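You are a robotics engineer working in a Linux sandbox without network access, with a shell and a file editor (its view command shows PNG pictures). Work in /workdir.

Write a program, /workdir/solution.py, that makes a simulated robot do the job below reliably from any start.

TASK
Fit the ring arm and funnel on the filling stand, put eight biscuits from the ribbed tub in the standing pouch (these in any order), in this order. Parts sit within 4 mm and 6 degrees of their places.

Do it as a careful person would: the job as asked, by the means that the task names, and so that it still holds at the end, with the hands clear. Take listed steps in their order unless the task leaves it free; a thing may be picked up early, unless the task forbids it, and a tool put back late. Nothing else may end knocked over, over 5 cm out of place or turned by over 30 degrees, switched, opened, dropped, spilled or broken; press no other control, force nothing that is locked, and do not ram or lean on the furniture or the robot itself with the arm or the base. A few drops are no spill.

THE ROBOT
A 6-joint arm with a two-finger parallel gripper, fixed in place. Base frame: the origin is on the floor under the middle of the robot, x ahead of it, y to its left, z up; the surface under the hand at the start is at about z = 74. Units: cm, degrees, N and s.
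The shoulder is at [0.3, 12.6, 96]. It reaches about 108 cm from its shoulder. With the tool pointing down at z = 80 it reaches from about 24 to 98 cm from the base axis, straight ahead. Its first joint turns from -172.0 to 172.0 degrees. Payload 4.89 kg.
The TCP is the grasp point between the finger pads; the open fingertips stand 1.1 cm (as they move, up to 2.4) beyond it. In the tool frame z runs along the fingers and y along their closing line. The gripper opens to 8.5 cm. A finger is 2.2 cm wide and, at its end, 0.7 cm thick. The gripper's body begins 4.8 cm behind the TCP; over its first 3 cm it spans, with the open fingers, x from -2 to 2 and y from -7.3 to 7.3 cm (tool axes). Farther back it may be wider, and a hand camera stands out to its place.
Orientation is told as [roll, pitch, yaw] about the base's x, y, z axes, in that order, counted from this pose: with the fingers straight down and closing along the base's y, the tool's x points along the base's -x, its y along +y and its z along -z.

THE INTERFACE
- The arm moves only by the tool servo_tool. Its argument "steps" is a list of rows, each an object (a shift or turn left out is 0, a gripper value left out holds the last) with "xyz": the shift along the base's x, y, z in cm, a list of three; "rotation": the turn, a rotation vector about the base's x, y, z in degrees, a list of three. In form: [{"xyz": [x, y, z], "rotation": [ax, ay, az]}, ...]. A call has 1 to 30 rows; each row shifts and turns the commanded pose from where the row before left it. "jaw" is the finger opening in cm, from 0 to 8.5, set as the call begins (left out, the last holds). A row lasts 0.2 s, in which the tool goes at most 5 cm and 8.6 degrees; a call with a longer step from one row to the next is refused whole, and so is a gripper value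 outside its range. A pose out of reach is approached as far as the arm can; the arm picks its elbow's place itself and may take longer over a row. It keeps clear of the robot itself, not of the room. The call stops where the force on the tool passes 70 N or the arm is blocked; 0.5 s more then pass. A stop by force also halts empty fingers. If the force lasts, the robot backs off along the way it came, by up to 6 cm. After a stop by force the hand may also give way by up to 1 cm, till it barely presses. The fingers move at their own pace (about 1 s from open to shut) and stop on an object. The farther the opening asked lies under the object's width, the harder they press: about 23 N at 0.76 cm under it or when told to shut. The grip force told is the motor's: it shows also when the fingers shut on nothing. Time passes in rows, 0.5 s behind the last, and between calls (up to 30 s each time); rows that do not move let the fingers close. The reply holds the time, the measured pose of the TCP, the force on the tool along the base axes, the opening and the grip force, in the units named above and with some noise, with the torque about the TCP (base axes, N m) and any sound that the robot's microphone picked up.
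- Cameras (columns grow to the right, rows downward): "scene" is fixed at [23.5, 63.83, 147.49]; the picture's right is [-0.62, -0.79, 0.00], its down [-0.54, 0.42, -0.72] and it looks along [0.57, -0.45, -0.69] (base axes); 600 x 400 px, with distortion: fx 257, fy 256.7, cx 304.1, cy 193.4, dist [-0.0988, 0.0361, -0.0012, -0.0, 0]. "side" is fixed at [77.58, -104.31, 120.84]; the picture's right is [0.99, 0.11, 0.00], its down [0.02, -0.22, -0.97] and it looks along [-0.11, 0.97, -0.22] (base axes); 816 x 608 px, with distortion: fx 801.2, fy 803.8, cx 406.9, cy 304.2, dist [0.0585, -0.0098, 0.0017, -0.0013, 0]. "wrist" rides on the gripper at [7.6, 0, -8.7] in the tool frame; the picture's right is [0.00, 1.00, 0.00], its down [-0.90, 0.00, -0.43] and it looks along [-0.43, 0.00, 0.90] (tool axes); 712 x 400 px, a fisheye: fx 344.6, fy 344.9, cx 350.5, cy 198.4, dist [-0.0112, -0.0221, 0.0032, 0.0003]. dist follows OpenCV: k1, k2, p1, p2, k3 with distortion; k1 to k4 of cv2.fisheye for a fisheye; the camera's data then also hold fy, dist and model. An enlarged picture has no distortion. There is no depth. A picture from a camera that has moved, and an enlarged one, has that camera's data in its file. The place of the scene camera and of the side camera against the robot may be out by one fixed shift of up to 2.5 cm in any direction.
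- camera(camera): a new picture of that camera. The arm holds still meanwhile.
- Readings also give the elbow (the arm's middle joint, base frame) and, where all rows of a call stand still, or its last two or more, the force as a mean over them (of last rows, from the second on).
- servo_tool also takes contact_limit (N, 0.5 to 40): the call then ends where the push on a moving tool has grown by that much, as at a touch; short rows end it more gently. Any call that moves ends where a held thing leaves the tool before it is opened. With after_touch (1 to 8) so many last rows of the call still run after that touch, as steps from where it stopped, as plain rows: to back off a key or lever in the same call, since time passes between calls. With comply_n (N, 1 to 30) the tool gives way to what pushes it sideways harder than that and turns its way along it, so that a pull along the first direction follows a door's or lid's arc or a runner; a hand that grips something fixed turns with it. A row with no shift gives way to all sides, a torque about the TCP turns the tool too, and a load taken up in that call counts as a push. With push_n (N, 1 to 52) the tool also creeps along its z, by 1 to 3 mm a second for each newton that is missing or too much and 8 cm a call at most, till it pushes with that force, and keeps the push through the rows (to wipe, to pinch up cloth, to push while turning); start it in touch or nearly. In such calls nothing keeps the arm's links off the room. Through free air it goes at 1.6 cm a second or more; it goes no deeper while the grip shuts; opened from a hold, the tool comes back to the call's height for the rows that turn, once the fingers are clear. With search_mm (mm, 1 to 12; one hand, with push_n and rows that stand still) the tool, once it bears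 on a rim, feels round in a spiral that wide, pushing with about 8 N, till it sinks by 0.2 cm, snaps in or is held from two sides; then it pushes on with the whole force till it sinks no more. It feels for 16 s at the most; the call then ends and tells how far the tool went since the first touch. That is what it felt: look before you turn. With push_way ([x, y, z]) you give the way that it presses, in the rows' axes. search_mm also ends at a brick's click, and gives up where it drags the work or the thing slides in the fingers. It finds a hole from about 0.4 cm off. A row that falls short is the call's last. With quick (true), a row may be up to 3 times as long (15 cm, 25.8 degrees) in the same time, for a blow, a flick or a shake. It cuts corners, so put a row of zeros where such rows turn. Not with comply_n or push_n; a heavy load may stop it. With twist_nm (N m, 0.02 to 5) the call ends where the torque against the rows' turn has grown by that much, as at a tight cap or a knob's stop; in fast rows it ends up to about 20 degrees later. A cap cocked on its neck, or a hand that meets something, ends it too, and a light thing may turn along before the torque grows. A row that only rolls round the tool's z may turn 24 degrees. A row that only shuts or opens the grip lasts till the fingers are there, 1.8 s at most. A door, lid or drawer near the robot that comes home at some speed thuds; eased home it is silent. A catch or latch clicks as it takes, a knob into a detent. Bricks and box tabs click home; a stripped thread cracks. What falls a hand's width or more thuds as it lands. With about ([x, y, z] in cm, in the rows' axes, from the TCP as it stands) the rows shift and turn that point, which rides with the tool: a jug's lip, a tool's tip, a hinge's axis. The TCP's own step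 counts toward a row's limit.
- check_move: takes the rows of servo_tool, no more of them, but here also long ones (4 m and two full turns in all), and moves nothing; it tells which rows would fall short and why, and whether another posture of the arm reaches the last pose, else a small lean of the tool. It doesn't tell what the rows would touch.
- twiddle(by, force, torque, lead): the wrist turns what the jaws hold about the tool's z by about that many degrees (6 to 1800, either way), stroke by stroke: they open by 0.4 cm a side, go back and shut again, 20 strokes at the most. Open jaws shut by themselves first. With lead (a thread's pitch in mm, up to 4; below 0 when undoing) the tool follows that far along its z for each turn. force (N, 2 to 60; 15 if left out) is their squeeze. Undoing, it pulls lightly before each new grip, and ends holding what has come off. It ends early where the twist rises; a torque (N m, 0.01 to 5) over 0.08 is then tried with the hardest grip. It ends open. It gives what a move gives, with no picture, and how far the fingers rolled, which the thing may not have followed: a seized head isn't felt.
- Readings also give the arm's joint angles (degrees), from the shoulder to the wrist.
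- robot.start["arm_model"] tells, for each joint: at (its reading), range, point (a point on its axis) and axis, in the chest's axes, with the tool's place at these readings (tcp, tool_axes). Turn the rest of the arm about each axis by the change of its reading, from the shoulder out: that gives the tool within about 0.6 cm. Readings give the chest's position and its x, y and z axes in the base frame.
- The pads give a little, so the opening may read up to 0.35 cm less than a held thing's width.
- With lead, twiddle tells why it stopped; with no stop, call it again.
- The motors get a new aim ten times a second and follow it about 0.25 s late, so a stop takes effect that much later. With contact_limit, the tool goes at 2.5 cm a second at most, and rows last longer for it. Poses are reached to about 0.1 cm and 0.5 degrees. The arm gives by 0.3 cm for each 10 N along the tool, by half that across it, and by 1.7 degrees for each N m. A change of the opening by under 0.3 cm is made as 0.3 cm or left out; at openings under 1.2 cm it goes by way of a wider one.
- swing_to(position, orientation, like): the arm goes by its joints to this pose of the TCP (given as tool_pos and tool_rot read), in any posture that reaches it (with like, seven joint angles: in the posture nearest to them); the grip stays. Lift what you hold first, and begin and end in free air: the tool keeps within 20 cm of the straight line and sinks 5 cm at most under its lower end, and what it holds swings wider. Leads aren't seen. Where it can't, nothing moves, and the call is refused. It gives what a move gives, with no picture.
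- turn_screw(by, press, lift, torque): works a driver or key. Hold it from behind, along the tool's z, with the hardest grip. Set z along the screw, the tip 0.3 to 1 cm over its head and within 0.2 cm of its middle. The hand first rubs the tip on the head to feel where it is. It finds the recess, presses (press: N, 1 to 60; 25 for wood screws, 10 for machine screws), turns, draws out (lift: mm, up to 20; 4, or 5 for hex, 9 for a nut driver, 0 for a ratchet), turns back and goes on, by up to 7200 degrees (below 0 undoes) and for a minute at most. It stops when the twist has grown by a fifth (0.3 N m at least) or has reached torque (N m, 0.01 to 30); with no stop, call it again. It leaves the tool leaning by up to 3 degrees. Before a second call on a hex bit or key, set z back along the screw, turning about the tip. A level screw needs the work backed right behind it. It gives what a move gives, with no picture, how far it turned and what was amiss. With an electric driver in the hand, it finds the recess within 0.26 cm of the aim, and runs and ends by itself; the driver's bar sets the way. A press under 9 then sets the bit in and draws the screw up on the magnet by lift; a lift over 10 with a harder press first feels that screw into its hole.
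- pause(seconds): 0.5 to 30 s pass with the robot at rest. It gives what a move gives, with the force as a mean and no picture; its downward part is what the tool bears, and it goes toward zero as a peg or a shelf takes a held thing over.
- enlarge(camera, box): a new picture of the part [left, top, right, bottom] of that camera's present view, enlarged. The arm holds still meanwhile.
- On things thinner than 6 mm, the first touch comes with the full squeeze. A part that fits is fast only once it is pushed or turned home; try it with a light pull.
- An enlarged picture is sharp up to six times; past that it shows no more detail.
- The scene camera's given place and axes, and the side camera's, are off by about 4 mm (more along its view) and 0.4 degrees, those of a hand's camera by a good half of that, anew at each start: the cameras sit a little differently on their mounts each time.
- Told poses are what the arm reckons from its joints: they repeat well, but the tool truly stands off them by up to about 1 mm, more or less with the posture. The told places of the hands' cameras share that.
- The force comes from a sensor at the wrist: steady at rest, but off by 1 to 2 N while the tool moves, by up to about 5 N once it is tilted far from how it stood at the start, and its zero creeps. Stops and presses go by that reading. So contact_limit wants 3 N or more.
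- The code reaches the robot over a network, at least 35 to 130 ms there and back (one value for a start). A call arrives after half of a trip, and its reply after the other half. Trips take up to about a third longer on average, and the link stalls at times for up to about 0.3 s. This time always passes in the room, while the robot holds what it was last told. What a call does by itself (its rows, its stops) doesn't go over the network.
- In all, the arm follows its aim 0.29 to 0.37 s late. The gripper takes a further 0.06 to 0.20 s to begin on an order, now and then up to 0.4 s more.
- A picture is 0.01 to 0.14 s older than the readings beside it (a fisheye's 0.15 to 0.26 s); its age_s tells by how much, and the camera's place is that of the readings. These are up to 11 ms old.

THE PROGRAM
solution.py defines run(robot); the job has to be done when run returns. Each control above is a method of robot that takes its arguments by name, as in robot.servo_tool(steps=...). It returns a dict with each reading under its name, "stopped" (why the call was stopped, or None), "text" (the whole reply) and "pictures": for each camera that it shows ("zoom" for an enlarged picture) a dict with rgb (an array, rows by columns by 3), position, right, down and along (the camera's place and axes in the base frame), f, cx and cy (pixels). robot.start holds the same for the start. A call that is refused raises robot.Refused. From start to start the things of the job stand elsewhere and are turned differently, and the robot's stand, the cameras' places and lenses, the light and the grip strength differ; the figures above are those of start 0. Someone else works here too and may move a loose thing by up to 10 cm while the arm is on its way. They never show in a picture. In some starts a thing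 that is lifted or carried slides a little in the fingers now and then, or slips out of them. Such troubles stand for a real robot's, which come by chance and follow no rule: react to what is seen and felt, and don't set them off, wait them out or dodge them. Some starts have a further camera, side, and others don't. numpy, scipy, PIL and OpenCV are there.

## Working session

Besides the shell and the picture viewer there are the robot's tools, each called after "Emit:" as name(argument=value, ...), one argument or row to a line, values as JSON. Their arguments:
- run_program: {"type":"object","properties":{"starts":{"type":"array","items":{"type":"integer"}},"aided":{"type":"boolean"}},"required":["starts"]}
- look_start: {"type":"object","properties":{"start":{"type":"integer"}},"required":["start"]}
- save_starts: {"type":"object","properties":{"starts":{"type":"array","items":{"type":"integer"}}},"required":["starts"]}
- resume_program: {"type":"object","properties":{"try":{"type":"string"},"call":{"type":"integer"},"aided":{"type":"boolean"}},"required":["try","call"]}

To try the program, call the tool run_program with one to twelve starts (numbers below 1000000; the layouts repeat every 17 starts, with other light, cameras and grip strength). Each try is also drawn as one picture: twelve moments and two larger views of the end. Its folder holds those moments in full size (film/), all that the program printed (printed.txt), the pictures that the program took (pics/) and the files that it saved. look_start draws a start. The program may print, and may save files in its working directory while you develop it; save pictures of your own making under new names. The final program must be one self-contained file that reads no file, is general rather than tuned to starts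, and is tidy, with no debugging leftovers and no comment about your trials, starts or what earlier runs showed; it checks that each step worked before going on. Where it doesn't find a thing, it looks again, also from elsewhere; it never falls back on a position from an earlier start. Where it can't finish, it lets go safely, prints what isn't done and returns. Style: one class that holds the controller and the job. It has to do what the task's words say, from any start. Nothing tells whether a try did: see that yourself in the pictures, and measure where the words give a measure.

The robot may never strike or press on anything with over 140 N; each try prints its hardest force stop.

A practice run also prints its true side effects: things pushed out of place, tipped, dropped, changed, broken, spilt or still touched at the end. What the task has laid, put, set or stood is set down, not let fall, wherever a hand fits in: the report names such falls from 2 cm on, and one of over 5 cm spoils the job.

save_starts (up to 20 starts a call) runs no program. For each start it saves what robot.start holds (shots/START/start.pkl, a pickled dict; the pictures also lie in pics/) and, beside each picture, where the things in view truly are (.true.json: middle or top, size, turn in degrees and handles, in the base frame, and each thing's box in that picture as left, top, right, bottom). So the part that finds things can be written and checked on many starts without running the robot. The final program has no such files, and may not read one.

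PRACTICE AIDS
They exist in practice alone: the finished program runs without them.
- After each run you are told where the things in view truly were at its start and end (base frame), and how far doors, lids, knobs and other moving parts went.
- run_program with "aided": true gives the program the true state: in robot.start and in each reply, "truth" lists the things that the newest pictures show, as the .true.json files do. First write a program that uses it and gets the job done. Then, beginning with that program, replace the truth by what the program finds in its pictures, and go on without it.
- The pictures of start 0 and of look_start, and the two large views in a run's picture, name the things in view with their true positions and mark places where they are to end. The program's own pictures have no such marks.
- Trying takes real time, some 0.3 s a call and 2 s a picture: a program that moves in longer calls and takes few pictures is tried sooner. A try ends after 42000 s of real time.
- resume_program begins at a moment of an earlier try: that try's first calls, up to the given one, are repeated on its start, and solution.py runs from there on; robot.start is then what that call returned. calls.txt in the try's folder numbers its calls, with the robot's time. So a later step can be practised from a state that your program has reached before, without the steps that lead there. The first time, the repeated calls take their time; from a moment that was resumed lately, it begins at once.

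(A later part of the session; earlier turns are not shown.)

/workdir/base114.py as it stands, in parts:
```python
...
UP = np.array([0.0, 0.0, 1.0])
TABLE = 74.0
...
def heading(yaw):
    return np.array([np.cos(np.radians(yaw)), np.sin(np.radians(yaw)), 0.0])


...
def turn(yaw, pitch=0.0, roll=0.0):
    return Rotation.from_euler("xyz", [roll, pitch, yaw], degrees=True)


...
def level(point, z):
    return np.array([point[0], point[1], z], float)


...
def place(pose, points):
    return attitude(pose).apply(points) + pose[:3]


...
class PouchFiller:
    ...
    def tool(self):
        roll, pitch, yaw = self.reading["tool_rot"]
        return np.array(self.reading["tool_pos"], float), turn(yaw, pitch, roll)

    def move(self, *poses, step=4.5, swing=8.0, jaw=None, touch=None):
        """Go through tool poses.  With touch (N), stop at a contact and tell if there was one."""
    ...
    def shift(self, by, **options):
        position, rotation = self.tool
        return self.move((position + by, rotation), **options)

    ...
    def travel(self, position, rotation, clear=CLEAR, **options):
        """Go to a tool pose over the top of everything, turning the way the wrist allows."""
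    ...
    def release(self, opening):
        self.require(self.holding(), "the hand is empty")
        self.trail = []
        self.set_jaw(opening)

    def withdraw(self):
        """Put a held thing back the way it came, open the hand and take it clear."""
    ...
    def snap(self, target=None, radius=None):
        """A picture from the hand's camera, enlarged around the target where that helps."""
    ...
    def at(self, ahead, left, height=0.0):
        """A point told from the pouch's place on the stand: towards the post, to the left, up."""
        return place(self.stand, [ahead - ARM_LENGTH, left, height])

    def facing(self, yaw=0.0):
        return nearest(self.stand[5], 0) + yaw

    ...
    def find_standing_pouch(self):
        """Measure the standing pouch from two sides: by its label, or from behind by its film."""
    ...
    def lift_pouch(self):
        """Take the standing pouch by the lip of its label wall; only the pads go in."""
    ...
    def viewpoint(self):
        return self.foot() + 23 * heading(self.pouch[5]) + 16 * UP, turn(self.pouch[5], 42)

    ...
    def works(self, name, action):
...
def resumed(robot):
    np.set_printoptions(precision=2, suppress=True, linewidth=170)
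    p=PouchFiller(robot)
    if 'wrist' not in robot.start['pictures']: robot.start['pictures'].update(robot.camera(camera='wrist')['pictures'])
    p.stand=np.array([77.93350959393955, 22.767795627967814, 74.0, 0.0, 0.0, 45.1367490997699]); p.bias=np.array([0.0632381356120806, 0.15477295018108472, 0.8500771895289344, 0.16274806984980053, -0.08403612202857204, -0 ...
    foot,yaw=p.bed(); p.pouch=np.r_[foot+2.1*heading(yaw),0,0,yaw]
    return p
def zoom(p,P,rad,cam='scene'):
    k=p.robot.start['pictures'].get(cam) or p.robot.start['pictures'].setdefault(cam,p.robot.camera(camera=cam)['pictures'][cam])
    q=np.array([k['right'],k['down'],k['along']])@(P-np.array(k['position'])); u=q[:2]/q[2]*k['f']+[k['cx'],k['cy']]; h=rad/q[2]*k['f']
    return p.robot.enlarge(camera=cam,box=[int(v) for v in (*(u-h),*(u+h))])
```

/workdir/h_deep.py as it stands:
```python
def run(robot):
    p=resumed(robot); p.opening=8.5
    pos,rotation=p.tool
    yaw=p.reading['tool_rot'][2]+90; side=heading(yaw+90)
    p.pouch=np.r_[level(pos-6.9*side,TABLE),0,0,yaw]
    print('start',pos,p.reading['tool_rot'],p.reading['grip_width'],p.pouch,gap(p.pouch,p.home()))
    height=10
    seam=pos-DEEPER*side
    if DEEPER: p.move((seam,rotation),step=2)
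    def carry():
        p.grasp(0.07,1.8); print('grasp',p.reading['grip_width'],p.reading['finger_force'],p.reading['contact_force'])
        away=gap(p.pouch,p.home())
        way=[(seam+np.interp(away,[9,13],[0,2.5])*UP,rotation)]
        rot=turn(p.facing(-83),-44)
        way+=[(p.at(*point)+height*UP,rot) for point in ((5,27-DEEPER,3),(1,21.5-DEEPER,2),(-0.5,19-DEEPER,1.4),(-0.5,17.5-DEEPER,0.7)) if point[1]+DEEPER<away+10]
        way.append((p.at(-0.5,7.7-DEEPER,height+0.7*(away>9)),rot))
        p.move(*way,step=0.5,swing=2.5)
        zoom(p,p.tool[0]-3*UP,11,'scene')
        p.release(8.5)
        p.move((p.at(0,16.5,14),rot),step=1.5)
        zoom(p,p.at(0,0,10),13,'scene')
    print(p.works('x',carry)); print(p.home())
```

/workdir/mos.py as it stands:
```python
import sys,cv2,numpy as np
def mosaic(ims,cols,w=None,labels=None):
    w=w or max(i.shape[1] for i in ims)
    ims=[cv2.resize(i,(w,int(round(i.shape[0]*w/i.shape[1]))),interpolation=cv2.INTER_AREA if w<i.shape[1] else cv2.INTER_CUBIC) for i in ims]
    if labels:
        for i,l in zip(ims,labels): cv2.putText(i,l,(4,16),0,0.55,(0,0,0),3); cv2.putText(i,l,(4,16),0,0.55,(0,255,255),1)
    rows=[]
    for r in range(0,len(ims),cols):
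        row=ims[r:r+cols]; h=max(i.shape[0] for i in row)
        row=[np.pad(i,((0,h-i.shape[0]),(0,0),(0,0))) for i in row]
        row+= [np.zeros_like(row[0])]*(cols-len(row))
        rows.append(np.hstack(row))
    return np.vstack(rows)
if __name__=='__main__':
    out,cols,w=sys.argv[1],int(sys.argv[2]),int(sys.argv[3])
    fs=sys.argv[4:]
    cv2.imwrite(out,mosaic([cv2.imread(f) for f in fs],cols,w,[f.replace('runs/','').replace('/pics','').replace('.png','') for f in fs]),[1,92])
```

Emit:
resume_program(
  try="090_start114",
  call=415,
)

```text
start 114: the program ran to its end; ended at 805 s after 4 calls; force stops 1, the hardest at 74 N; side effects: fill pouch was pushed out of place; picture: runs/102_start114/film.png
truly, at the start (base frame, cm): ring arm middle [48.3, 25.9, 76.5], turned 94.0 degrees; wide funnel middle [66.9, 46.8, 78.3], turned 155.0 degrees; biscuit middle [84.8, 0.6, 76.4], turned -59.0 degrees; standing pouch middle [71.4, 16.3, 82.0]; biscuit middle [81.3, -1.2, 76.3], turned -59.0 degrees; biscuit middle [84.1, -6.4, 76.3], turned -70.0 degrees; biscuit middle [94.6, -0.5, 76.3], turned -70.0 degrees; biscuit middle [91.8, 4.5, 76.4], turned -59.0 degrees; biscuit middle [91.5, -3.1, 76.3], turned -59.0 degrees; biscuit middle [88.0, -5.1, 76.3], turned -59.0 degrees; biscuit middle [87.8, 3.3, 76.3], turned -70.0 degrees; ring rest middle [50.5, 24.8, 75.0], turned -47.0 degrees
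truly, at the end (base frame, cm): ring arm middle [73.3, 18.1, 95.2], turned -45.0 degrees; wide funnel middle [71.6, 16.2, 95.2], turned 153.0 degrees; biscuit middle [67.9, 36.6, 76.1], turned 23.0 degrees; standing pouch middle [67.8, 35.2, 81.4]; biscuit middle [70.3, 35.2, 74.4], turned 126.0 degrees; biscuit middle [66.0, 33.8, 75.1], turned 12.0 degrees; biscuit middle [65.6, 33.8, 74.4], turned 10.0 degrees; biscuit middle [69.5, 35.0, 75.0], turned 3.0 degrees; biscuit middle [69.7, 34.7, 75.7], turned 33.0 degrees; biscuit middle [65.7, 33.6, 75.8], turned -3.0 degrees; biscuit middle [67.8, 33.9, 76.2], turned -46.0 degrees; ring rest middle [50.5, 24.8, 75.0], turned -47.0 degrees; leaflet middle [98.2, 26.7, 87.3], turned -42.0 degrees; ribbed tub middle [88.3, -1.0, 75.1], turned -61.0 degrees
start [62.77 29.72 84.  ] [-0.3, -39.8, 46.2] 8.5 [ 67.55  34.7   74.     0.     0.   136.2 ] 18.84947706999049
grasp 1.09 23.1 [-36.9, 22.9, 2.1]
Trouble (x): stopped in row 8: the force on the tool passed its limit at 74 N (the readings are from after the stop); the commanded pose is now the measured one
False
[71.46 16.26 74.8   0.    0.   45.14]
```

```bash
cd /workdir; sed -i 's/p.grasp(0.07,1.8)/p.grasp(0.07,0.6)/; s/    height=10$/    height=HEIGHT/; s/    seam=pos-DEEPER\*side/    seam=pos-DEEPER*side+(HEIGHT-10)*UP/; s/    if DEEPER: p.move((seam,rotation),step=2)/    p.move((seam,rotation),step=2); zoom(p,p.tool[0]-3*UP,12); robot.camera(camera="wrist")/' h_deep.py
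sed -i "s/        away=gap(p.pouch,p.home())/        zoom(p,p.tool[0]-3*UP,12); robot.camera(camera='wrist'); p.require(np.hypot(*p.reading['contact_force'][:2])<12,'force'); away=gap(p.pouch,p.home())/" h_deep.py
cp base114.py solution.py; echo "DEEPER=0; HEIGHT=13.5" >> solution.py; cat h_deep.py >> solution.py
```

```text
(no output)
```

Emit:
resume_program(
  try="090_start114",
  call=386,
)

```text
start 114: the program ran to its end; ended at 751 s after 6 calls; force stops 0; side effects: fill pouch was pushed out of place; fill pouch is still touched; picture: runs/103_start114/film.png
truly, at the start (base frame, cm): ring arm middle [48.3, 25.9, 76.5], turned 94.0 degrees; wide funnel middle [66.9, 46.8, 78.3], turned 155.0 degrees; biscuit middle [84.8, 0.6, 76.4], turned -59.0 degrees; standing pouch middle [71.4, 16.3, 82.0]; biscuit middle [81.3, -1.2, 76.3], turned -59.0 degrees; biscuit middle [84.1, -6.4, 76.3], turned -70.0 degrees; biscuit middle [94.6, -0.5, 76.3], turned -70.0 degrees; biscuit middle [91.8, 4.5, 76.4], turned -59.0 degrees; biscuit middle [91.5, -3.1, 76.3], turned -59.0 degrees; biscuit middle [88.0, -5.1, 76.3], turned -59.0 degrees; biscuit middle [87.8, 3.3, 76.3], turned -70.0 degrees; ring rest middle [50.5, 24.8, 75.0], turned -47.0 degrees
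truly, at the end (base frame, cm): ring arm middle [73.3, 18.1, 95.2], turned -45.0 degrees; wide funnel middle [71.6, 16.2, 95.2], turned 153.0 degrees; biscuit middle [68.2, 36.8, 76.0], turned 35.0 degrees; standing pouch middle [68.2, 35.3, 81.3]; biscuit middle [70.4, 35.4, 74.4], turned 135.0 degrees; biscuit middle [66.6, 33.7, 75.1], turned 19.0 degrees; biscuit middle [66.4, 33.3, 74.4], turned 18.0 degrees; biscuit middle [69.5, 35.2, 75.0], turned 13.0 degrees; biscuit middle [69.9, 35.0, 75.8], turned 27.0 degrees; biscuit middle [65.9, 33.4, 75.8], turned -2.0 degrees; biscuit middle [66.5, 33.9, 76.5], turned -31.0 degrees; ring rest middle [50.5, 24.8, 75.0], turned -47.0 degrees; leaflet middle [98.2, 26.7, 87.3], turned -42.0 degrees; ribbed tub middle [88.3, -1.0, 75.1], turned -61.0 degrees
start [62.05 34.03 83.92] [0.1, -40.0, 18.5] 8.46 [ 68.59  36.22  74.     0.     0.   108.5 ] 20.162813902808235
Trouble (x): the fingers closed to 1.64 cm
False
[71.46 16.26 74.8   0.    0.   45.14]
```

Emit:
resume_program(
  try="090_start114",
  call=453,
)

```text
start 114: the program ran to its end; ended at 869 s after 6 calls; force stops 0; side effects: fill pouch was pushed out of place; fill pouch is still touched; picture: runs/104_start114/film.png
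truly, at the start (base frame, cm): ring arm middle [48.3, 25.9, 76.5], turned 94.0 degrees; wide funnel middle [66.9, 46.8, 78.3], turned 155.0 degrees; biscuit middle [84.8, 0.6, 76.4], turned -59.0 degrees; standing pouch middle [71.4, 16.3, 82.0]; biscuit middle [81.3, -1.2, 76.3], turned -59.0 degrees; biscuit middle [84.1, -6.4, 76.3], turned -70.0 degrees; biscuit middle [94.6, -0.5, 76.3], turned -70.0 degrees; biscuit middle [91.8, 4.5, 76.4], turned -59.0 degrees; biscuit middle [91.5, -3.1, 76.3], turned -59.0 degrees; biscuit middle [88.0, -5.1, 76.3], turned -59.0 degrees; biscuit middle [87.8, 3.3, 76.3], turned -70.0 degrees; ring rest middle [50.5, 24.8, 75.0], turned -47.0 degrees
truly, at the end (base frame, cm): ring arm middle [73.3, 18.1, 95.2], turned -45.0 degrees; wide funnel middle [71.6, 16.2, 95.2], turned 153.0 degrees; biscuit middle [67.5, 36.3, 76.0], turned 27.0 degrees; standing pouch middle [67.5, 34.8, 81.3]; biscuit middle [70.0, 35.1, 74.4], turned 132.0 degrees; biscuit middle [65.5, 33.5, 75.1], turned 15.0 degrees; biscuit middle [65.1, 33.2, 74.4], turned 11.0 degrees; biscuit middle [69.2, 34.7, 75.0], turned 8.0 degrees; biscuit middle [69.6, 34.6, 75.8], turned 31.0 degrees; biscuit middle [65.6, 33.2, 75.8], turned 4.0 degrees; biscuit middle [67.8, 33.5, 76.1], turned -43.0 degrees; ring rest middle [50.5, 24.8, 75.0], turned -47.0 degrees; leaflet middle [98.2, 26.7, 87.3], turned -42.0 degrees
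start [60.37 32.29 84.07] [0.0, -39.9, 28.9] 8.46 [ 66.41  35.62  74.     0.     0.   118.9 ] 20.01051499339606
Trouble (x): the fingers closed to 0.70 cm
False
[71.46 16.26 74.8   0.    0.   45.14]
```

```bash
cd /workdir; ls runs | tail -2; python3 mos.py m.jpg 4 480 runs/103_start114/pics/*.png runs/104_start114/pics/*.png runs/092_start114/pics/428_zoom.png runs/092_start114/pics/431_zoom.png runs/095_start114/pics/*zoom.png; ls runs/103_start114/pics
```

```text
103_start114
104_start114
442_wrist.json
442_wrist.png
444_scene.json
444_scene.png
445_zoom.json
445_zoom.png
446_wrist.json
446_wrist.png
```

View /workdir/m.jpg

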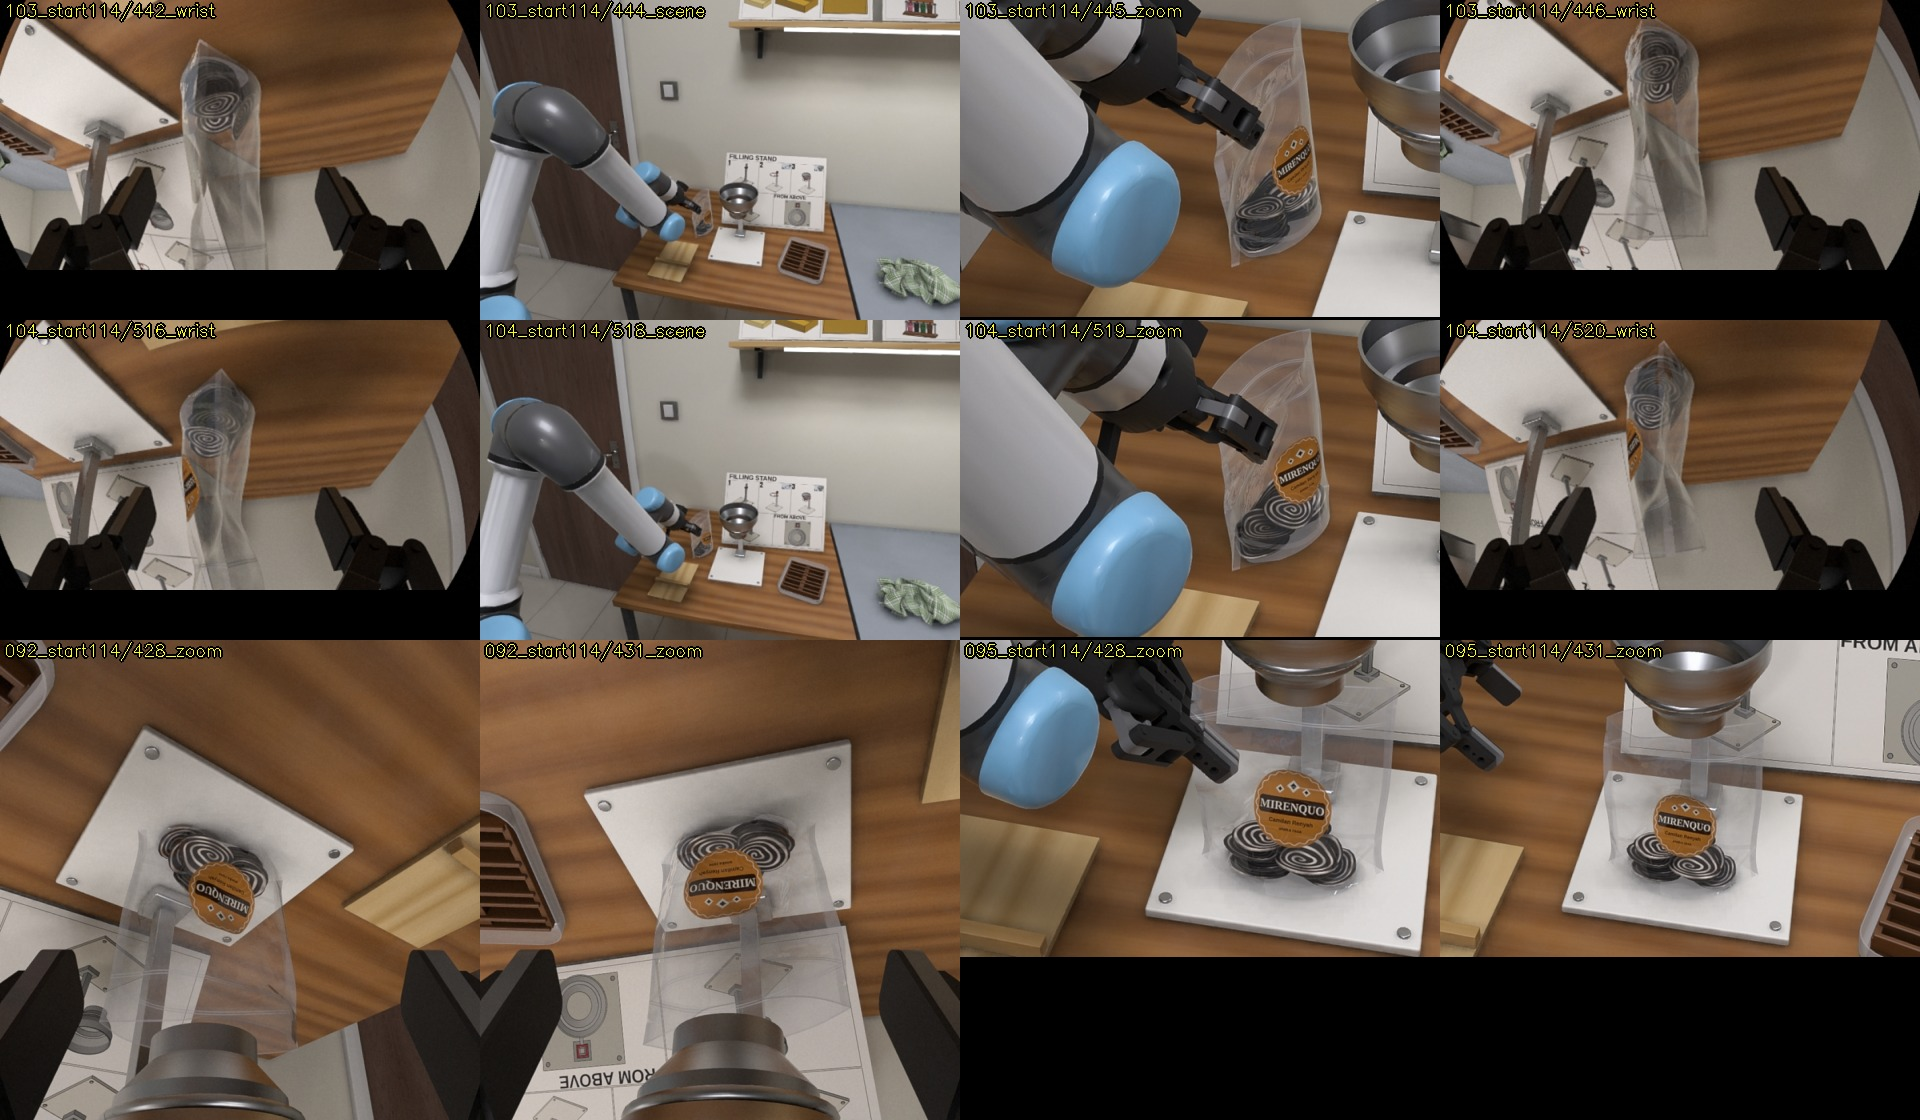

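```bash
cd /workdir; cat > h_open.py <<'EOF'
def run(robot):
    p=resumed(robot); p.opening=2.3
    def side_view():
        side, rotation = heading(p.pouch[5] + 90), turn(p.pouch[5] - 90, -40)
        seam = level(place(p.pouch, [0, 9, 13]), TABLE + 13)
        p.travel(seam + 7 * side + 6 * UP, rotation, jaw=8.5); p.move((seam,rotation),step=2); p.snap(); zoom(p,p.pouch[:3]+8*UP,12)
        p.move((seam + 7 * side + 6 * UP, rotation))
    def go():
        p.lift_pouch(); print(p.pouch,p.reading['grip_width'],p.reading['contact_force'])
        zoom(p,p.tool[0]-8*UP,13); p.snap()
        lip,rot=p.tool; out=heading(p.pouch[5])
        p.move(*[(level(lip,TABLE)+ahead*out+h*UP,rot) for ahead,h in ((3,19.2),(3,17),(2,16.4),(-0.6,16.2))],step=0.7)
        p.release(3); p.shift(4*UP,step=2)
        p.find_standing_pouch(); print(p.pouch)
        side_view()
    p.works('x',go)
EOF
cp base114.py solution.py; cat h_open.py >> solution.py
```

```text
(no output)
```

Emit:
resume_program(
  try="090_start114",
  call=372,
)

```text
start 114: the program ran to its end; ended at 744 s after 11 calls; force stops 0; side effects: fill pouch was pushed out of place; picture: runs/105_start114/film.png
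truly, at the start (base frame, cm): ring arm middle [48.3, 25.9, 76.5], turned 94.0 degrees; wide funnel middle [66.9, 46.8, 78.3], turned 155.0 degrees; biscuit middle [84.8, 0.6, 76.4], turned -59.0 degrees; standing pouch middle [71.4, 16.3, 82.0]; biscuit middle [81.3, -1.2, 76.3], turned -59.0 degrees; biscuit middle [84.1, -6.4, 76.3], turned -70.0 degrees; biscuit middle [94.6, -0.5, 76.3], turned -70.0 degrees; biscuit middle [91.8, 4.5, 76.4], turned -59.0 degrees; biscuit middle [91.5, -3.1, 76.3], turned -59.0 degrees; biscuit middle [88.0, -5.1, 76.3], turned -59.0 degrees; biscuit middle [87.8, 3.3, 76.3], turned -70.0 degrees; ring rest middle [50.5, 24.8, 75.0], turned -47.0 degrees
truly, at the end (base frame, cm): ring arm middle [73.3, 18.1, 95.2], turned -45.0 degrees; wide funnel middle [71.6, 16.2, 95.2], turned 153.0 degrees; biscuit middle [68.6, 36.7, 76.2], turned 26.0 degrees; standing pouch middle [68.7, 34.6, 81.4]; biscuit middle [70.6, 35.3, 74.4], turned 125.0 degrees; biscuit middle [66.7, 34.2, 75.1], turned 6.0 degrees; biscuit middle [66.1, 34.0, 74.4], turned 6.0 degrees; biscuit middle [69.7, 35.1, 75.0], turned 2.0 degrees; biscuit middle [70.0, 34.7, 75.7], turned 18.0 degrees; biscuit middle [65.9, 34.0, 75.8], turned -13.0 degrees; biscuit middle [66.5, 34.2, 76.5], turned -44.0 degrees; ring rest middle [50.5, 24.8, 75.0], turned -47.0 degrees; leaflet middle [98.2, 26.7, 87.3], turned -42.0 degrees; ribbed tub middle [88.3, -1.0, 75.1], turned -61.0 degrees
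truly, parts that move: light switch rocker turns from -7 (shut) to 7 (open) degrees: 7 at the start, 7 to 7 on the way, 7 at the end
Trouble (x): stopped in row 4: the held thing left the tool; the commanded pose is now the measured one
```

View /workdir/runs/105_start114/film.png

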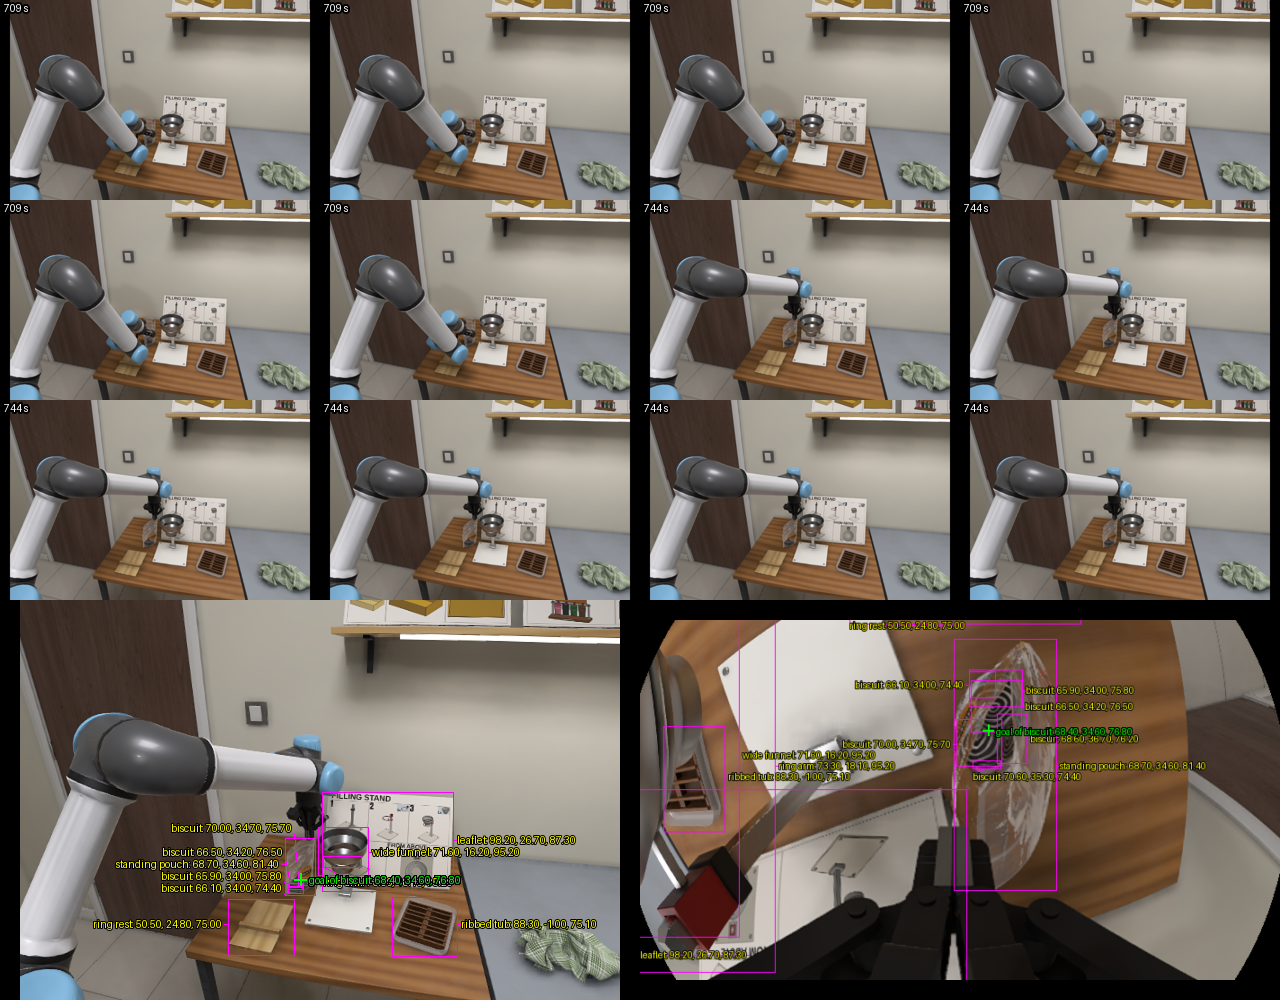

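```bash
cd /workdir; grep -l "put the pouch back" runs/*/printed.txt | while read f; do echo $f; grep "put the pouch back" $f | cut -c1-110; done 2>/dev/null | tail -50
```

```text
runs/027_start28/printed.txt
put the pouch back: the standing pouch is not to be seen
runs/027_start30/printed.txt
put the pouch back: the standing pouch is not to be seen
runs/027_start32/printed.txt
put the pouch back: the standing pouch is not to be seen
runs/027_start33/printed.txt
put the pouch back: the standing pouch is not to be seen
runs/027_start35/printed.txt
put the pouch back: the standing pouch is not to be seen
runs/033_start45/printed.txt
put the pouch back: stopped in row 11: the force on the tool passed its limit at 74 N (the readings are from a
runs/061_start73/printed.txt
Trouble (put the pouch back): the pouch is caught
Trouble (put the pouch back): the standing pouch is not to be seen
Trouble (put the pouch back): the standing pouch is not to be seen
Trouble (put the pouch back): the standing pouch is not to be seen
Trouble (put the pouch back): the standing pouch is not to be seen
Not done: put the pouch back; see that the funnel still sits
runs/067_start61/printed.txt
Trouble (put the pouch back): the held thing is caught
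Trouble (put the pouch back): the held thing is caught
Trouble (put the pouch back): the held thing is caught
Trouble (put the pouch back): the held thing is caught
Trouble (put the pouch back): the fingers closed to 0.77 cm
[('put the pouch back', <bound method PouchFiller.return_pouch of <<run_path>.PouchFiller object at 0x7f857f62
runs/072_start99/printed.txt
Not done: fit the funnel; lay the pouch down; put biscuit 1 in; make room for biscuit 2; put biscuit 2 in; mak
runs/090_start110/printed.txt
Trouble (put the pouch back): a pose is out of reach
Trouble (put the pouch back): a pose is out of reach
runs/090_start114/printed.txt
Trouble (put the pouch back): stopped in row 21: the held thing left the tool; the commanded pose is now the m
Trouble (put the pouch back): stopped in row 5: the held thing left the tool; the commanded pose is now the me
Trouble (put the pouch back): the fingers closed to 0.00 cm
Trouble (put the pouch back): stopped in row 13: the held thing left the tool; the commanded pose is now the m
Trouble (put the pouch back): stopped in row 19: the held thing left the tool; the commanded pose is now the m
Not done: put the pouch back; see that the funnel still sits
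```

View /workdir/runs/100_start114/film.png

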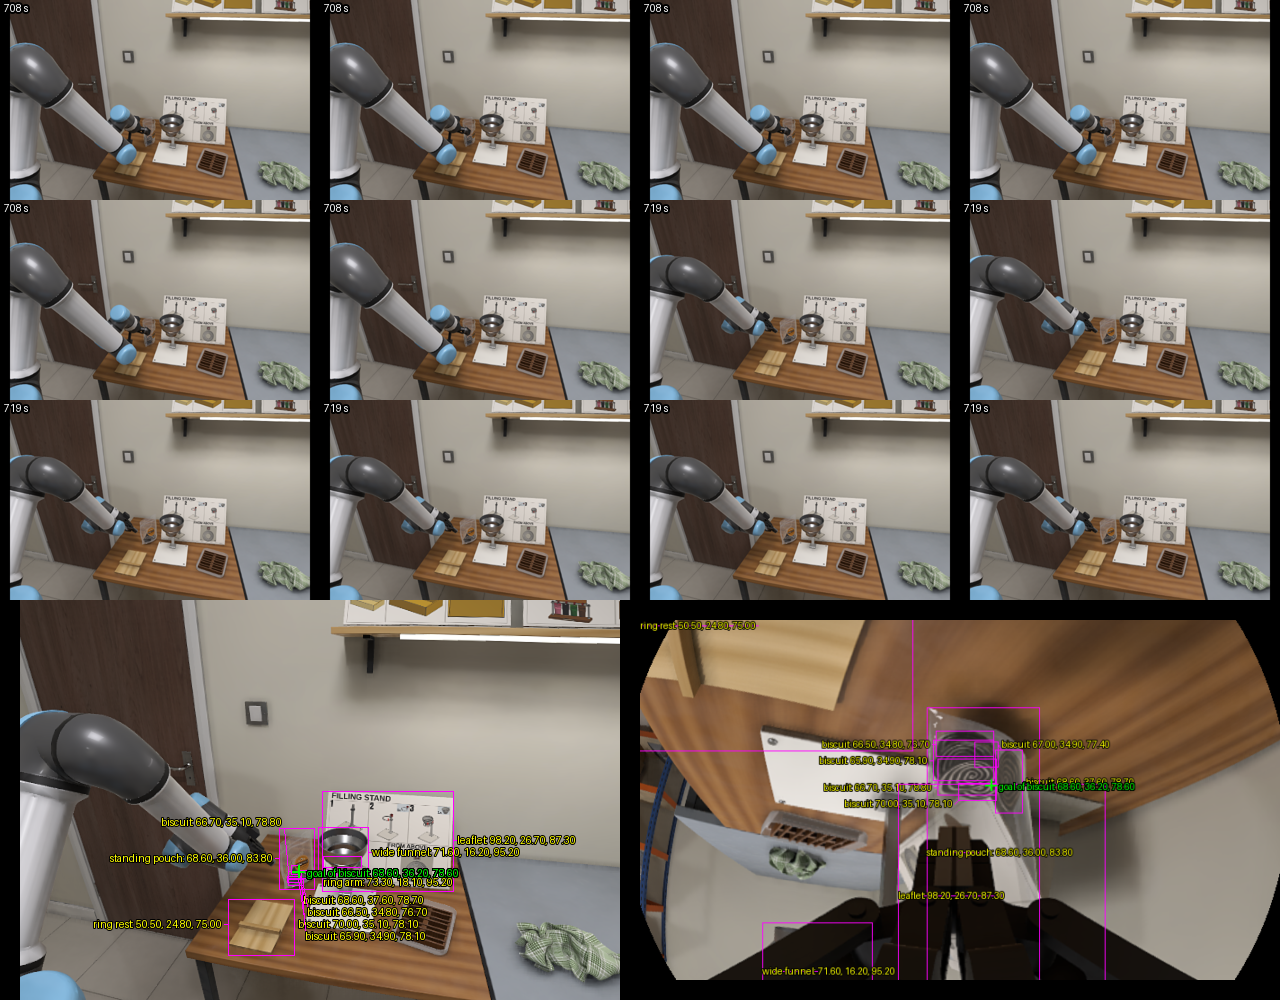

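```bash
cd /workdir; for r in 033_start45 061_start73 067_start61; do echo == $r; awk '/step put the pouch back/{f=1} f' runs/$r/dbg.txt 2>/dev/null | grep -v "state\|score" | cut -c1-170 | head -14; done; ls -d runs/0[3-7]*start45 runs/06*start73 runs/0[67]*start61; for r in 068_start61 069_start61 070_start61; do echo == $r; cut -c1-160 runs/$r/printed.txt | head -20; done
cat > h_float.py <<'EOF'
def run(robot):
    p=resumed(robot); p.opening=0
    def tr(): return [t['centre'] for t in robot.camera(camera='scene')['truth'] if 'pouch' in t['name']]
    print(tr())
    for s in (1,5):
        p.reading=robot.pause(seconds=s); print(s,tr(),p.reading['contact_force'])
    p.withdraw(); print(tr())
    zoom(p,np.array([69,35,82.]),14)
    p.travel(*p.viewpoint(),jaw=8.5); p.snap(); print(tr())
EOF
cp base114.py solution.py; cat h_float.py >> solution.py; tail -3 runs/100_start114/calls.txt
```

```text
== 033_start45
 step put the pouch back 612.9
 label [ 0.25 -0.34  0.    0.    0.    6.85] 0.64 0.74
 label [ 0.23 -0.35 -0.05  0.44 -0.56  6.47] 0.57 0.67
 grasp 0.15 33.6
 trouble stopped in row 11: the force on the tool passed its limit at 74 N (the readings are from after the stop); the commanded pose is now the measured one 636.4 [63.34
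== 061_start73
 step put the pouch back 640.6
 grasp 0.16 32.6
 trouble the pouch is caught 651.6 [56.91 32.62 84.06] 0.16 32.9 None
 step put the pouch back 660.3
 lying [-6.65 -1.29  2.4 ] [  1.31   0.   123.42] 0.31 0.18
 lying [-9.24 -2.4   2.4 ] [-10.59   0.   128.4 ] 0.3 0.32
 label [ 0.62 -1.15  0.   -1.22  2.21  0.99] 0.52 0.46
 trouble the standing pouch is not to be seen 685.0 [43.78 36.05 93.84] 8.52 0.1 None
 step put the pouch back 687.7
 lying [-6.62 -1.89  2.4 ] [  1.53   0.   124.35] 0.3 0.17
 lying [-8.77 -2.69  2.4 ] [  7.26   0.   137.21] 0.3 0.26
 label [ 0.65 -1.15  0.   -1.22  2.21  1.23] 0.49 0.47
 trouble the standing pouch is not to be seen 710.9 [43.75 35.91 93.88] 8.52 0.1 None
 step put the pouch back 713.5
== 067_start61
 step put the pouch back 838.8
 label [ 0.16 -0.02  0.   -0.97  1.72 -0.85] 0.95 0.86
 label [ 0.03 -0.04 -0.03  0.02  0.32  0.05] 0.97 0.94
 grasp 0.15 41.8
 jolt 3.18
 jolt 2.57
 jolt 3.43
 jolt 1.08
 jolt 0.88
 trouble the held thing is caught 864.2 [62.8  34.26 85.23] 0.15 41.7 None
 step put the pouch back 873.4
 lying [-7.05 -2.26  2.4 ] [  5.11   0.   144.52] 0.33 0.31
 lying [-7.97 -0.64  2.4 ] [  5.92   0.   112.15] 0.29 0.27
 label [  1.1   -1.03   0.    -0.99   1.4  -10.95] 0.62 0.43
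runs/033_start45
runs/043_start45
runs/044_start45
runs/045_start45
runs/046_start45
runs/047_start45
runs/061_start61
runs/061_start73
runs/062_start61
runs/063_start61
runs/064_start73
runs/065_start73
runs/066_start73
runs/067_start61
runs/068_start61
runs/069_start61
runs/070_start61
== 068_start61
there [62.7  33.54 84.05] [[-2.2, -2.6, -0.5], [-2.2, -2.6, -0.4], [-2.2, -2.7, -0.5]] [0.31, -0.31, 0.18] 8.52 None
shut [62.69 33.52 84.04] [[-1.5, -1.9, -0.5], [-1.8, -2.0, -0.7], [-1.5, -2.1, -0.6]] [0.26, -0.21, 0.16] 0.15 None
None [62.66 33.52 84.5 ] [[-2.0, -2.0, -0.7], [-2.1, -2.1, -0.8], [-2.2, -2.0, -1.0]] [0.24, -0.28, 0.11] 0.15 None
None [62.7  33.54 85.  ] [[-1.6, -2.1, -1.2], [-1.8, -1.6, -1.2], [-1.9, -1.8, -1.1]] [0.26, -0.24, 0.13] 0.15 None
None [62.68 33.55 85.56] [[-1.7, -2.1, -0.9], [-1.7, -2.3, -1.1], [-1.7, -2.2, -1.2]] [0.28, -0.24, 0.15] 0.15 None
None [62.68 33.52 86.07] [[-1.6, -2.7, -0.9], [-1.4, -2.7, -1.0], [-1.7, -2.3, -0.9]] [0.35, -0.22, 0.2] 0.15 None
None [62.67 33.54 86.56] [[-2.3, -2.2, -1.3], [-1.9, -2.2, -1.3], [-1.6, -1.9, -1.3]] [0.28, -0.32, 0.13] 0.15 None
== 069_start61
shut [62.83 34.32 83.92] [[-1.9, -2.2, -1.0], [-2.1, -2.2, -0.9], [-1.9, -2.1, -0.7]] [0.29, -0.31, 0.15] 0.15 None
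None [62.83 34.32 84.44] [[-1.5, -2.2, -1.2], [-1.6, -2.0, -1.6], [-1.5, -2.2, -1.6]] [0.28, -0.24, 0.15] 0.15 None
None [62.81 34.34 84.92] [[-1.7, -1.8, -1.7], [-1.7, -1.9, -1.7], [-1.7, -1.7, -1.8]] [0.28, -0.29, 0.12] 0.15 None
None [62.8  34.35 85.47] [[-1.8, -2.4, -1.6], [-2.2, -2.4, -1.5], [-2.0, -2.3, -1.5]] [0.34, -0.3, 0.14] 0.15 None
None [62.84 34.36 85.99] [[-1.9, -2.6, -1.3], [-1.7, -2.6, -1.5], [-1.7, -2.5, -1.5]] [0.34, -0.29, 0.16] 0.15 None
stopped in row 1: the force on the tool changed by as much a [62.83 34.34 86.43] [[-1.6, -2.0, -1.3], [-1.8, -2.0, -1.3], [-1.8, -2.2, -1.0]] [0.26, -0.25, 0.14
== 070_start61
18.82662784654939
[-1.8, -2.3, -1.7]
[1.3, -2.1, -0.6]
[0.4, -2.2, -0.6]
[0.1, -1.2, -1.2]
[-0.2, -1.5, -0.8]
[  0.29  -0.16  -0.31  -3.73   8.1  -13.18] True
369 710.3 s servo_tool
370 712.9 s servo_tool
371 719.4 s servo_tool
```

Emit:
resume_program(
  try="100_start114",
  call=371,
  aided=true,
)

```text
start 114: the program ran to its end; ended at 743 s after 16 calls; force stops 0; side effects: fill pouch was pushed out of place; picture: runs/106_start114/film.png
truly, at the start (base frame, cm): ring arm middle [48.3, 25.9, 76.5], turned 94.0 degrees; wide funnel middle [66.9, 46.8, 78.3], turned 155.0 degrees; biscuit middle [84.8, 0.6, 76.4], turned -59.0 degrees; standing pouch middle [71.4, 16.3, 82.0]; biscuit middle [81.3, -1.2, 76.3], turned -59.0 degrees; biscuit middle [84.1, -6.4, 76.3], turned -70.0 degrees; biscuit middle [94.6, -0.5, 76.3], turned -70.0 degrees; biscuit middle [91.8, 4.5, 76.4], turned -59.0 degrees; biscuit middle [91.5, -3.1, 76.3], turned -59.0 degrees; biscuit middle [88.0, -5.1, 76.3], turned -59.0 degrees; biscuit middle [87.8, 3.3, 76.3], turned -70.0 degrees; ring rest middle [50.5, 24.8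, 75.0], turned -47.0 degrees
truly, at the end (base frame, cm): ring arm middle [73.3, 18.1, 95.2], turned -45.0 degrees; wide funnel middle [71.6, 16.2, 95.2], turned 153.0 degrees; biscuit middle [68.6, 37.6, 78.7], turned 14.0 degrees; standing pouch middle [68.6, 36.0, 83.8]; biscuit middle [71.3, 35.8, 76.8], turned 117.0 degrees; biscuit middle [67.0, 34.9, 77.4], turned 6.0 degrees; biscuit middle [66.5, 34.8, 76.7], turned 6.0 degrees; biscuit middle [70.3, 35.9, 77.4], turned -5.0 degrees; biscuit middle [70.0, 35.1, 78.1], turned 10.0 degrees; biscuit middle [65.9, 34.9, 78.1], turned -24.0 degrees; biscuit middle [66.7, 35.1, 78.8], turned -15.0 degrees; ring rest middle [50.5, 24.8, 75.0], turned -47.0 degrees; light switch rocker middle [73.2, 73.2, 124.3], turned to 7.0 degrees (shut -7.0, open 7.0)
truly, parts that move: light switch rocker turns from -7 (shut) to 7 (open) degrees: 7 at the start, 7 to 7 on the way, 7 at the end
[[68.6, 36.0, 83.8]]
1 [[68.6, 36.0, 83.8]] [-1.7, -4.1, 2.4]
5 [[68.6, 36.0, 83.8]] [-1.8, -4.2, 2.2]
[[68.6, 36.0, 83.8]]
[[68.6, 36.0, 83.8]]
```

```bash
cd /workdir; cp final_090.py solution.py; ls runs/106_start114/pics | grep png; python3 mos.py m.jpg 2 800 runs/106_start114/pics/*zoom.png $(ls runs/106_start114/pics/*wrist.png | tail -1)
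```

```text
425_wrist.png
426_scene.png
428_scene.png
430_scene.png
434_scene.png
435_scene.png
436_zoom.png
439_wrist.png
440_scene.png
```

View /workdir/m.jpg

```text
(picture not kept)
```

```bash
cd /workdir; cat > h_lean.py <<'EOF'
def run(robot):
    p=resumed(robot); p.opening=8.5
    def loc(P): return np.round(turn(-p.facing()).apply(np.array(P)-p.at(0,0)),1)
    def tr():
        T=zoom(p,p.tool[0]-6*UP+3*heading(45),14)['truth']
        return 'tool',loc(p.tool[0]),'pouch',[(loc(t['centre']),t.get('size')) for t in T if 'pouch' in t['name']],'bisc',loc(np.mean([t['centre'] for t in T if t['name']=='biscuit'],axis=0)),p.reading['grip_width']
    def go():
        p.lift_pouch(); print(p.pouch,p.reading['grip_width'])
        rot=turn(p.facing(-90))
        p.move((p.at(3,18,21),rot),(p.at(-15,17,21),rot),(p.at(-17,0,20),rot),step=2,swing=5)
        print(*tr())
        pad=p.at(-17,0,18.4)
        for lean in (20,40,60,75):
            r=turn(p.facing(),-lean)*turn(-90)
            p.move((pad+r.apply(1.6*UP),r),swing=4); p.reading=robot.pause(seconds=1)
            print(lean,*tr())
    p.works('x',go)
EOF
cp base114.py solution.py; cat h_lean.py >> solution.py
```

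```text
(no output)
```

Emit:
resume_program(
  try="090_start114",
  call=359,
  aided=true,
)

```text
start 114: the program ran to its end; ended at 734 s after 27 calls; force stops 0; side effects: fill pouch was pushed out of place; fill pouch is still touched; picture: runs/107_start114/film.png
truly, at the start (base frame, cm): ring arm middle [48.3, 25.9, 76.5], turned 94.0 degrees; wide funnel middle [66.9, 46.8, 78.3], turned 155.0 degrees; biscuit middle [84.8, 0.6, 76.4], turned -59.0 degrees; standing pouch middle [71.4, 16.3, 82.0]; biscuit middle [81.3, -1.2, 76.3], turned -59.0 degrees; biscuit middle [84.1, -6.4, 76.3], turned -70.0 degrees; biscuit middle [94.6, -0.5, 76.3], turned -70.0 degrees; biscuit middle [91.8, 4.5, 76.4], turned -59.0 degrees; biscuit middle [91.5, -3.1, 76.3], turned -59.0 degrees; biscuit middle [88.0, -5.1, 76.3], turned -59.0 degrees; biscuit middle [87.8, 3.3, 76.3], turned -70.0 degrees; ring rest middle [50.5, 24.8, 75.0], turned -47.0 degrees
truly, at the end (base frame, cm): ring arm middle [73.3, 18.1, 95.2], turned -45.0 degrees; wide funnel middle [71.6, 16.2, 95.2], turned 153.0 degrees; biscuit middle [64.5, 6.1, 79.7], turned -86.0 degrees; standing pouch middle [62.5, 5.4, 85.2]; biscuit middle [61.8, 3.5, 78.1], turned 21.0 degrees; biscuit middle [61.5, 7.5, 79.1], turned -84.0 degrees; biscuit middle [61.3, 8.0, 78.5], turned -84.0 degrees; biscuit middle [62.1, 4.4, 78.6], turned -100.0 degrees; biscuit middle [62.3, 4.6, 79.4], turned -70.0 degrees; biscuit middle [61.2, 8.4, 80.0], turned -113.0 degrees; biscuit middle [62.1, 8.0, 80.4], turned -113.0 degrees; ring rest middle [50.5, 24.8, 75.0], turned -47.0 degrees; ribbed tub middle [88.3, -1.0, 75.1], turned -61.0 degrees
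truly, parts that move: light switch rocker turns from -7 (shut) to 7 (open) degrees: 7 at the start, 7 to 7 on the way, 7 at the end
[ 69.15  36.95  74.09  -0.63  -1.37 128.46] 0.16
tool [-17.   -0.1  20. ] pouch [(array([-15.1,   0.2,  10. ]), None)] bisc [-16.5   0.6   4. ] 0.16
20 tool [-17.5   0.1  20. ] pouch [(array([-14.9,  -0.2,  10.3]), None)] bisc [-15.9   0.1   4.2] 0.16
40 tool [-18.   -0.   19.6] pouch [(array([-14.5,  -1.1,  10.5]), None)] bisc [-15.   -0.7   4.4] 0.16
60 tool [-18.4  -0.   19.2] pouch [(array([-14.5,  -1.4,  10.9]), None)] bisc [-14.6  -0.5   4.9] 0.16
75 tool [-18.6  -0.   18.8] pouch [(array([-14. ,  -1.3,  11.2]), None)] bisc [-13.7  -0.4   5.2] 0.16
```

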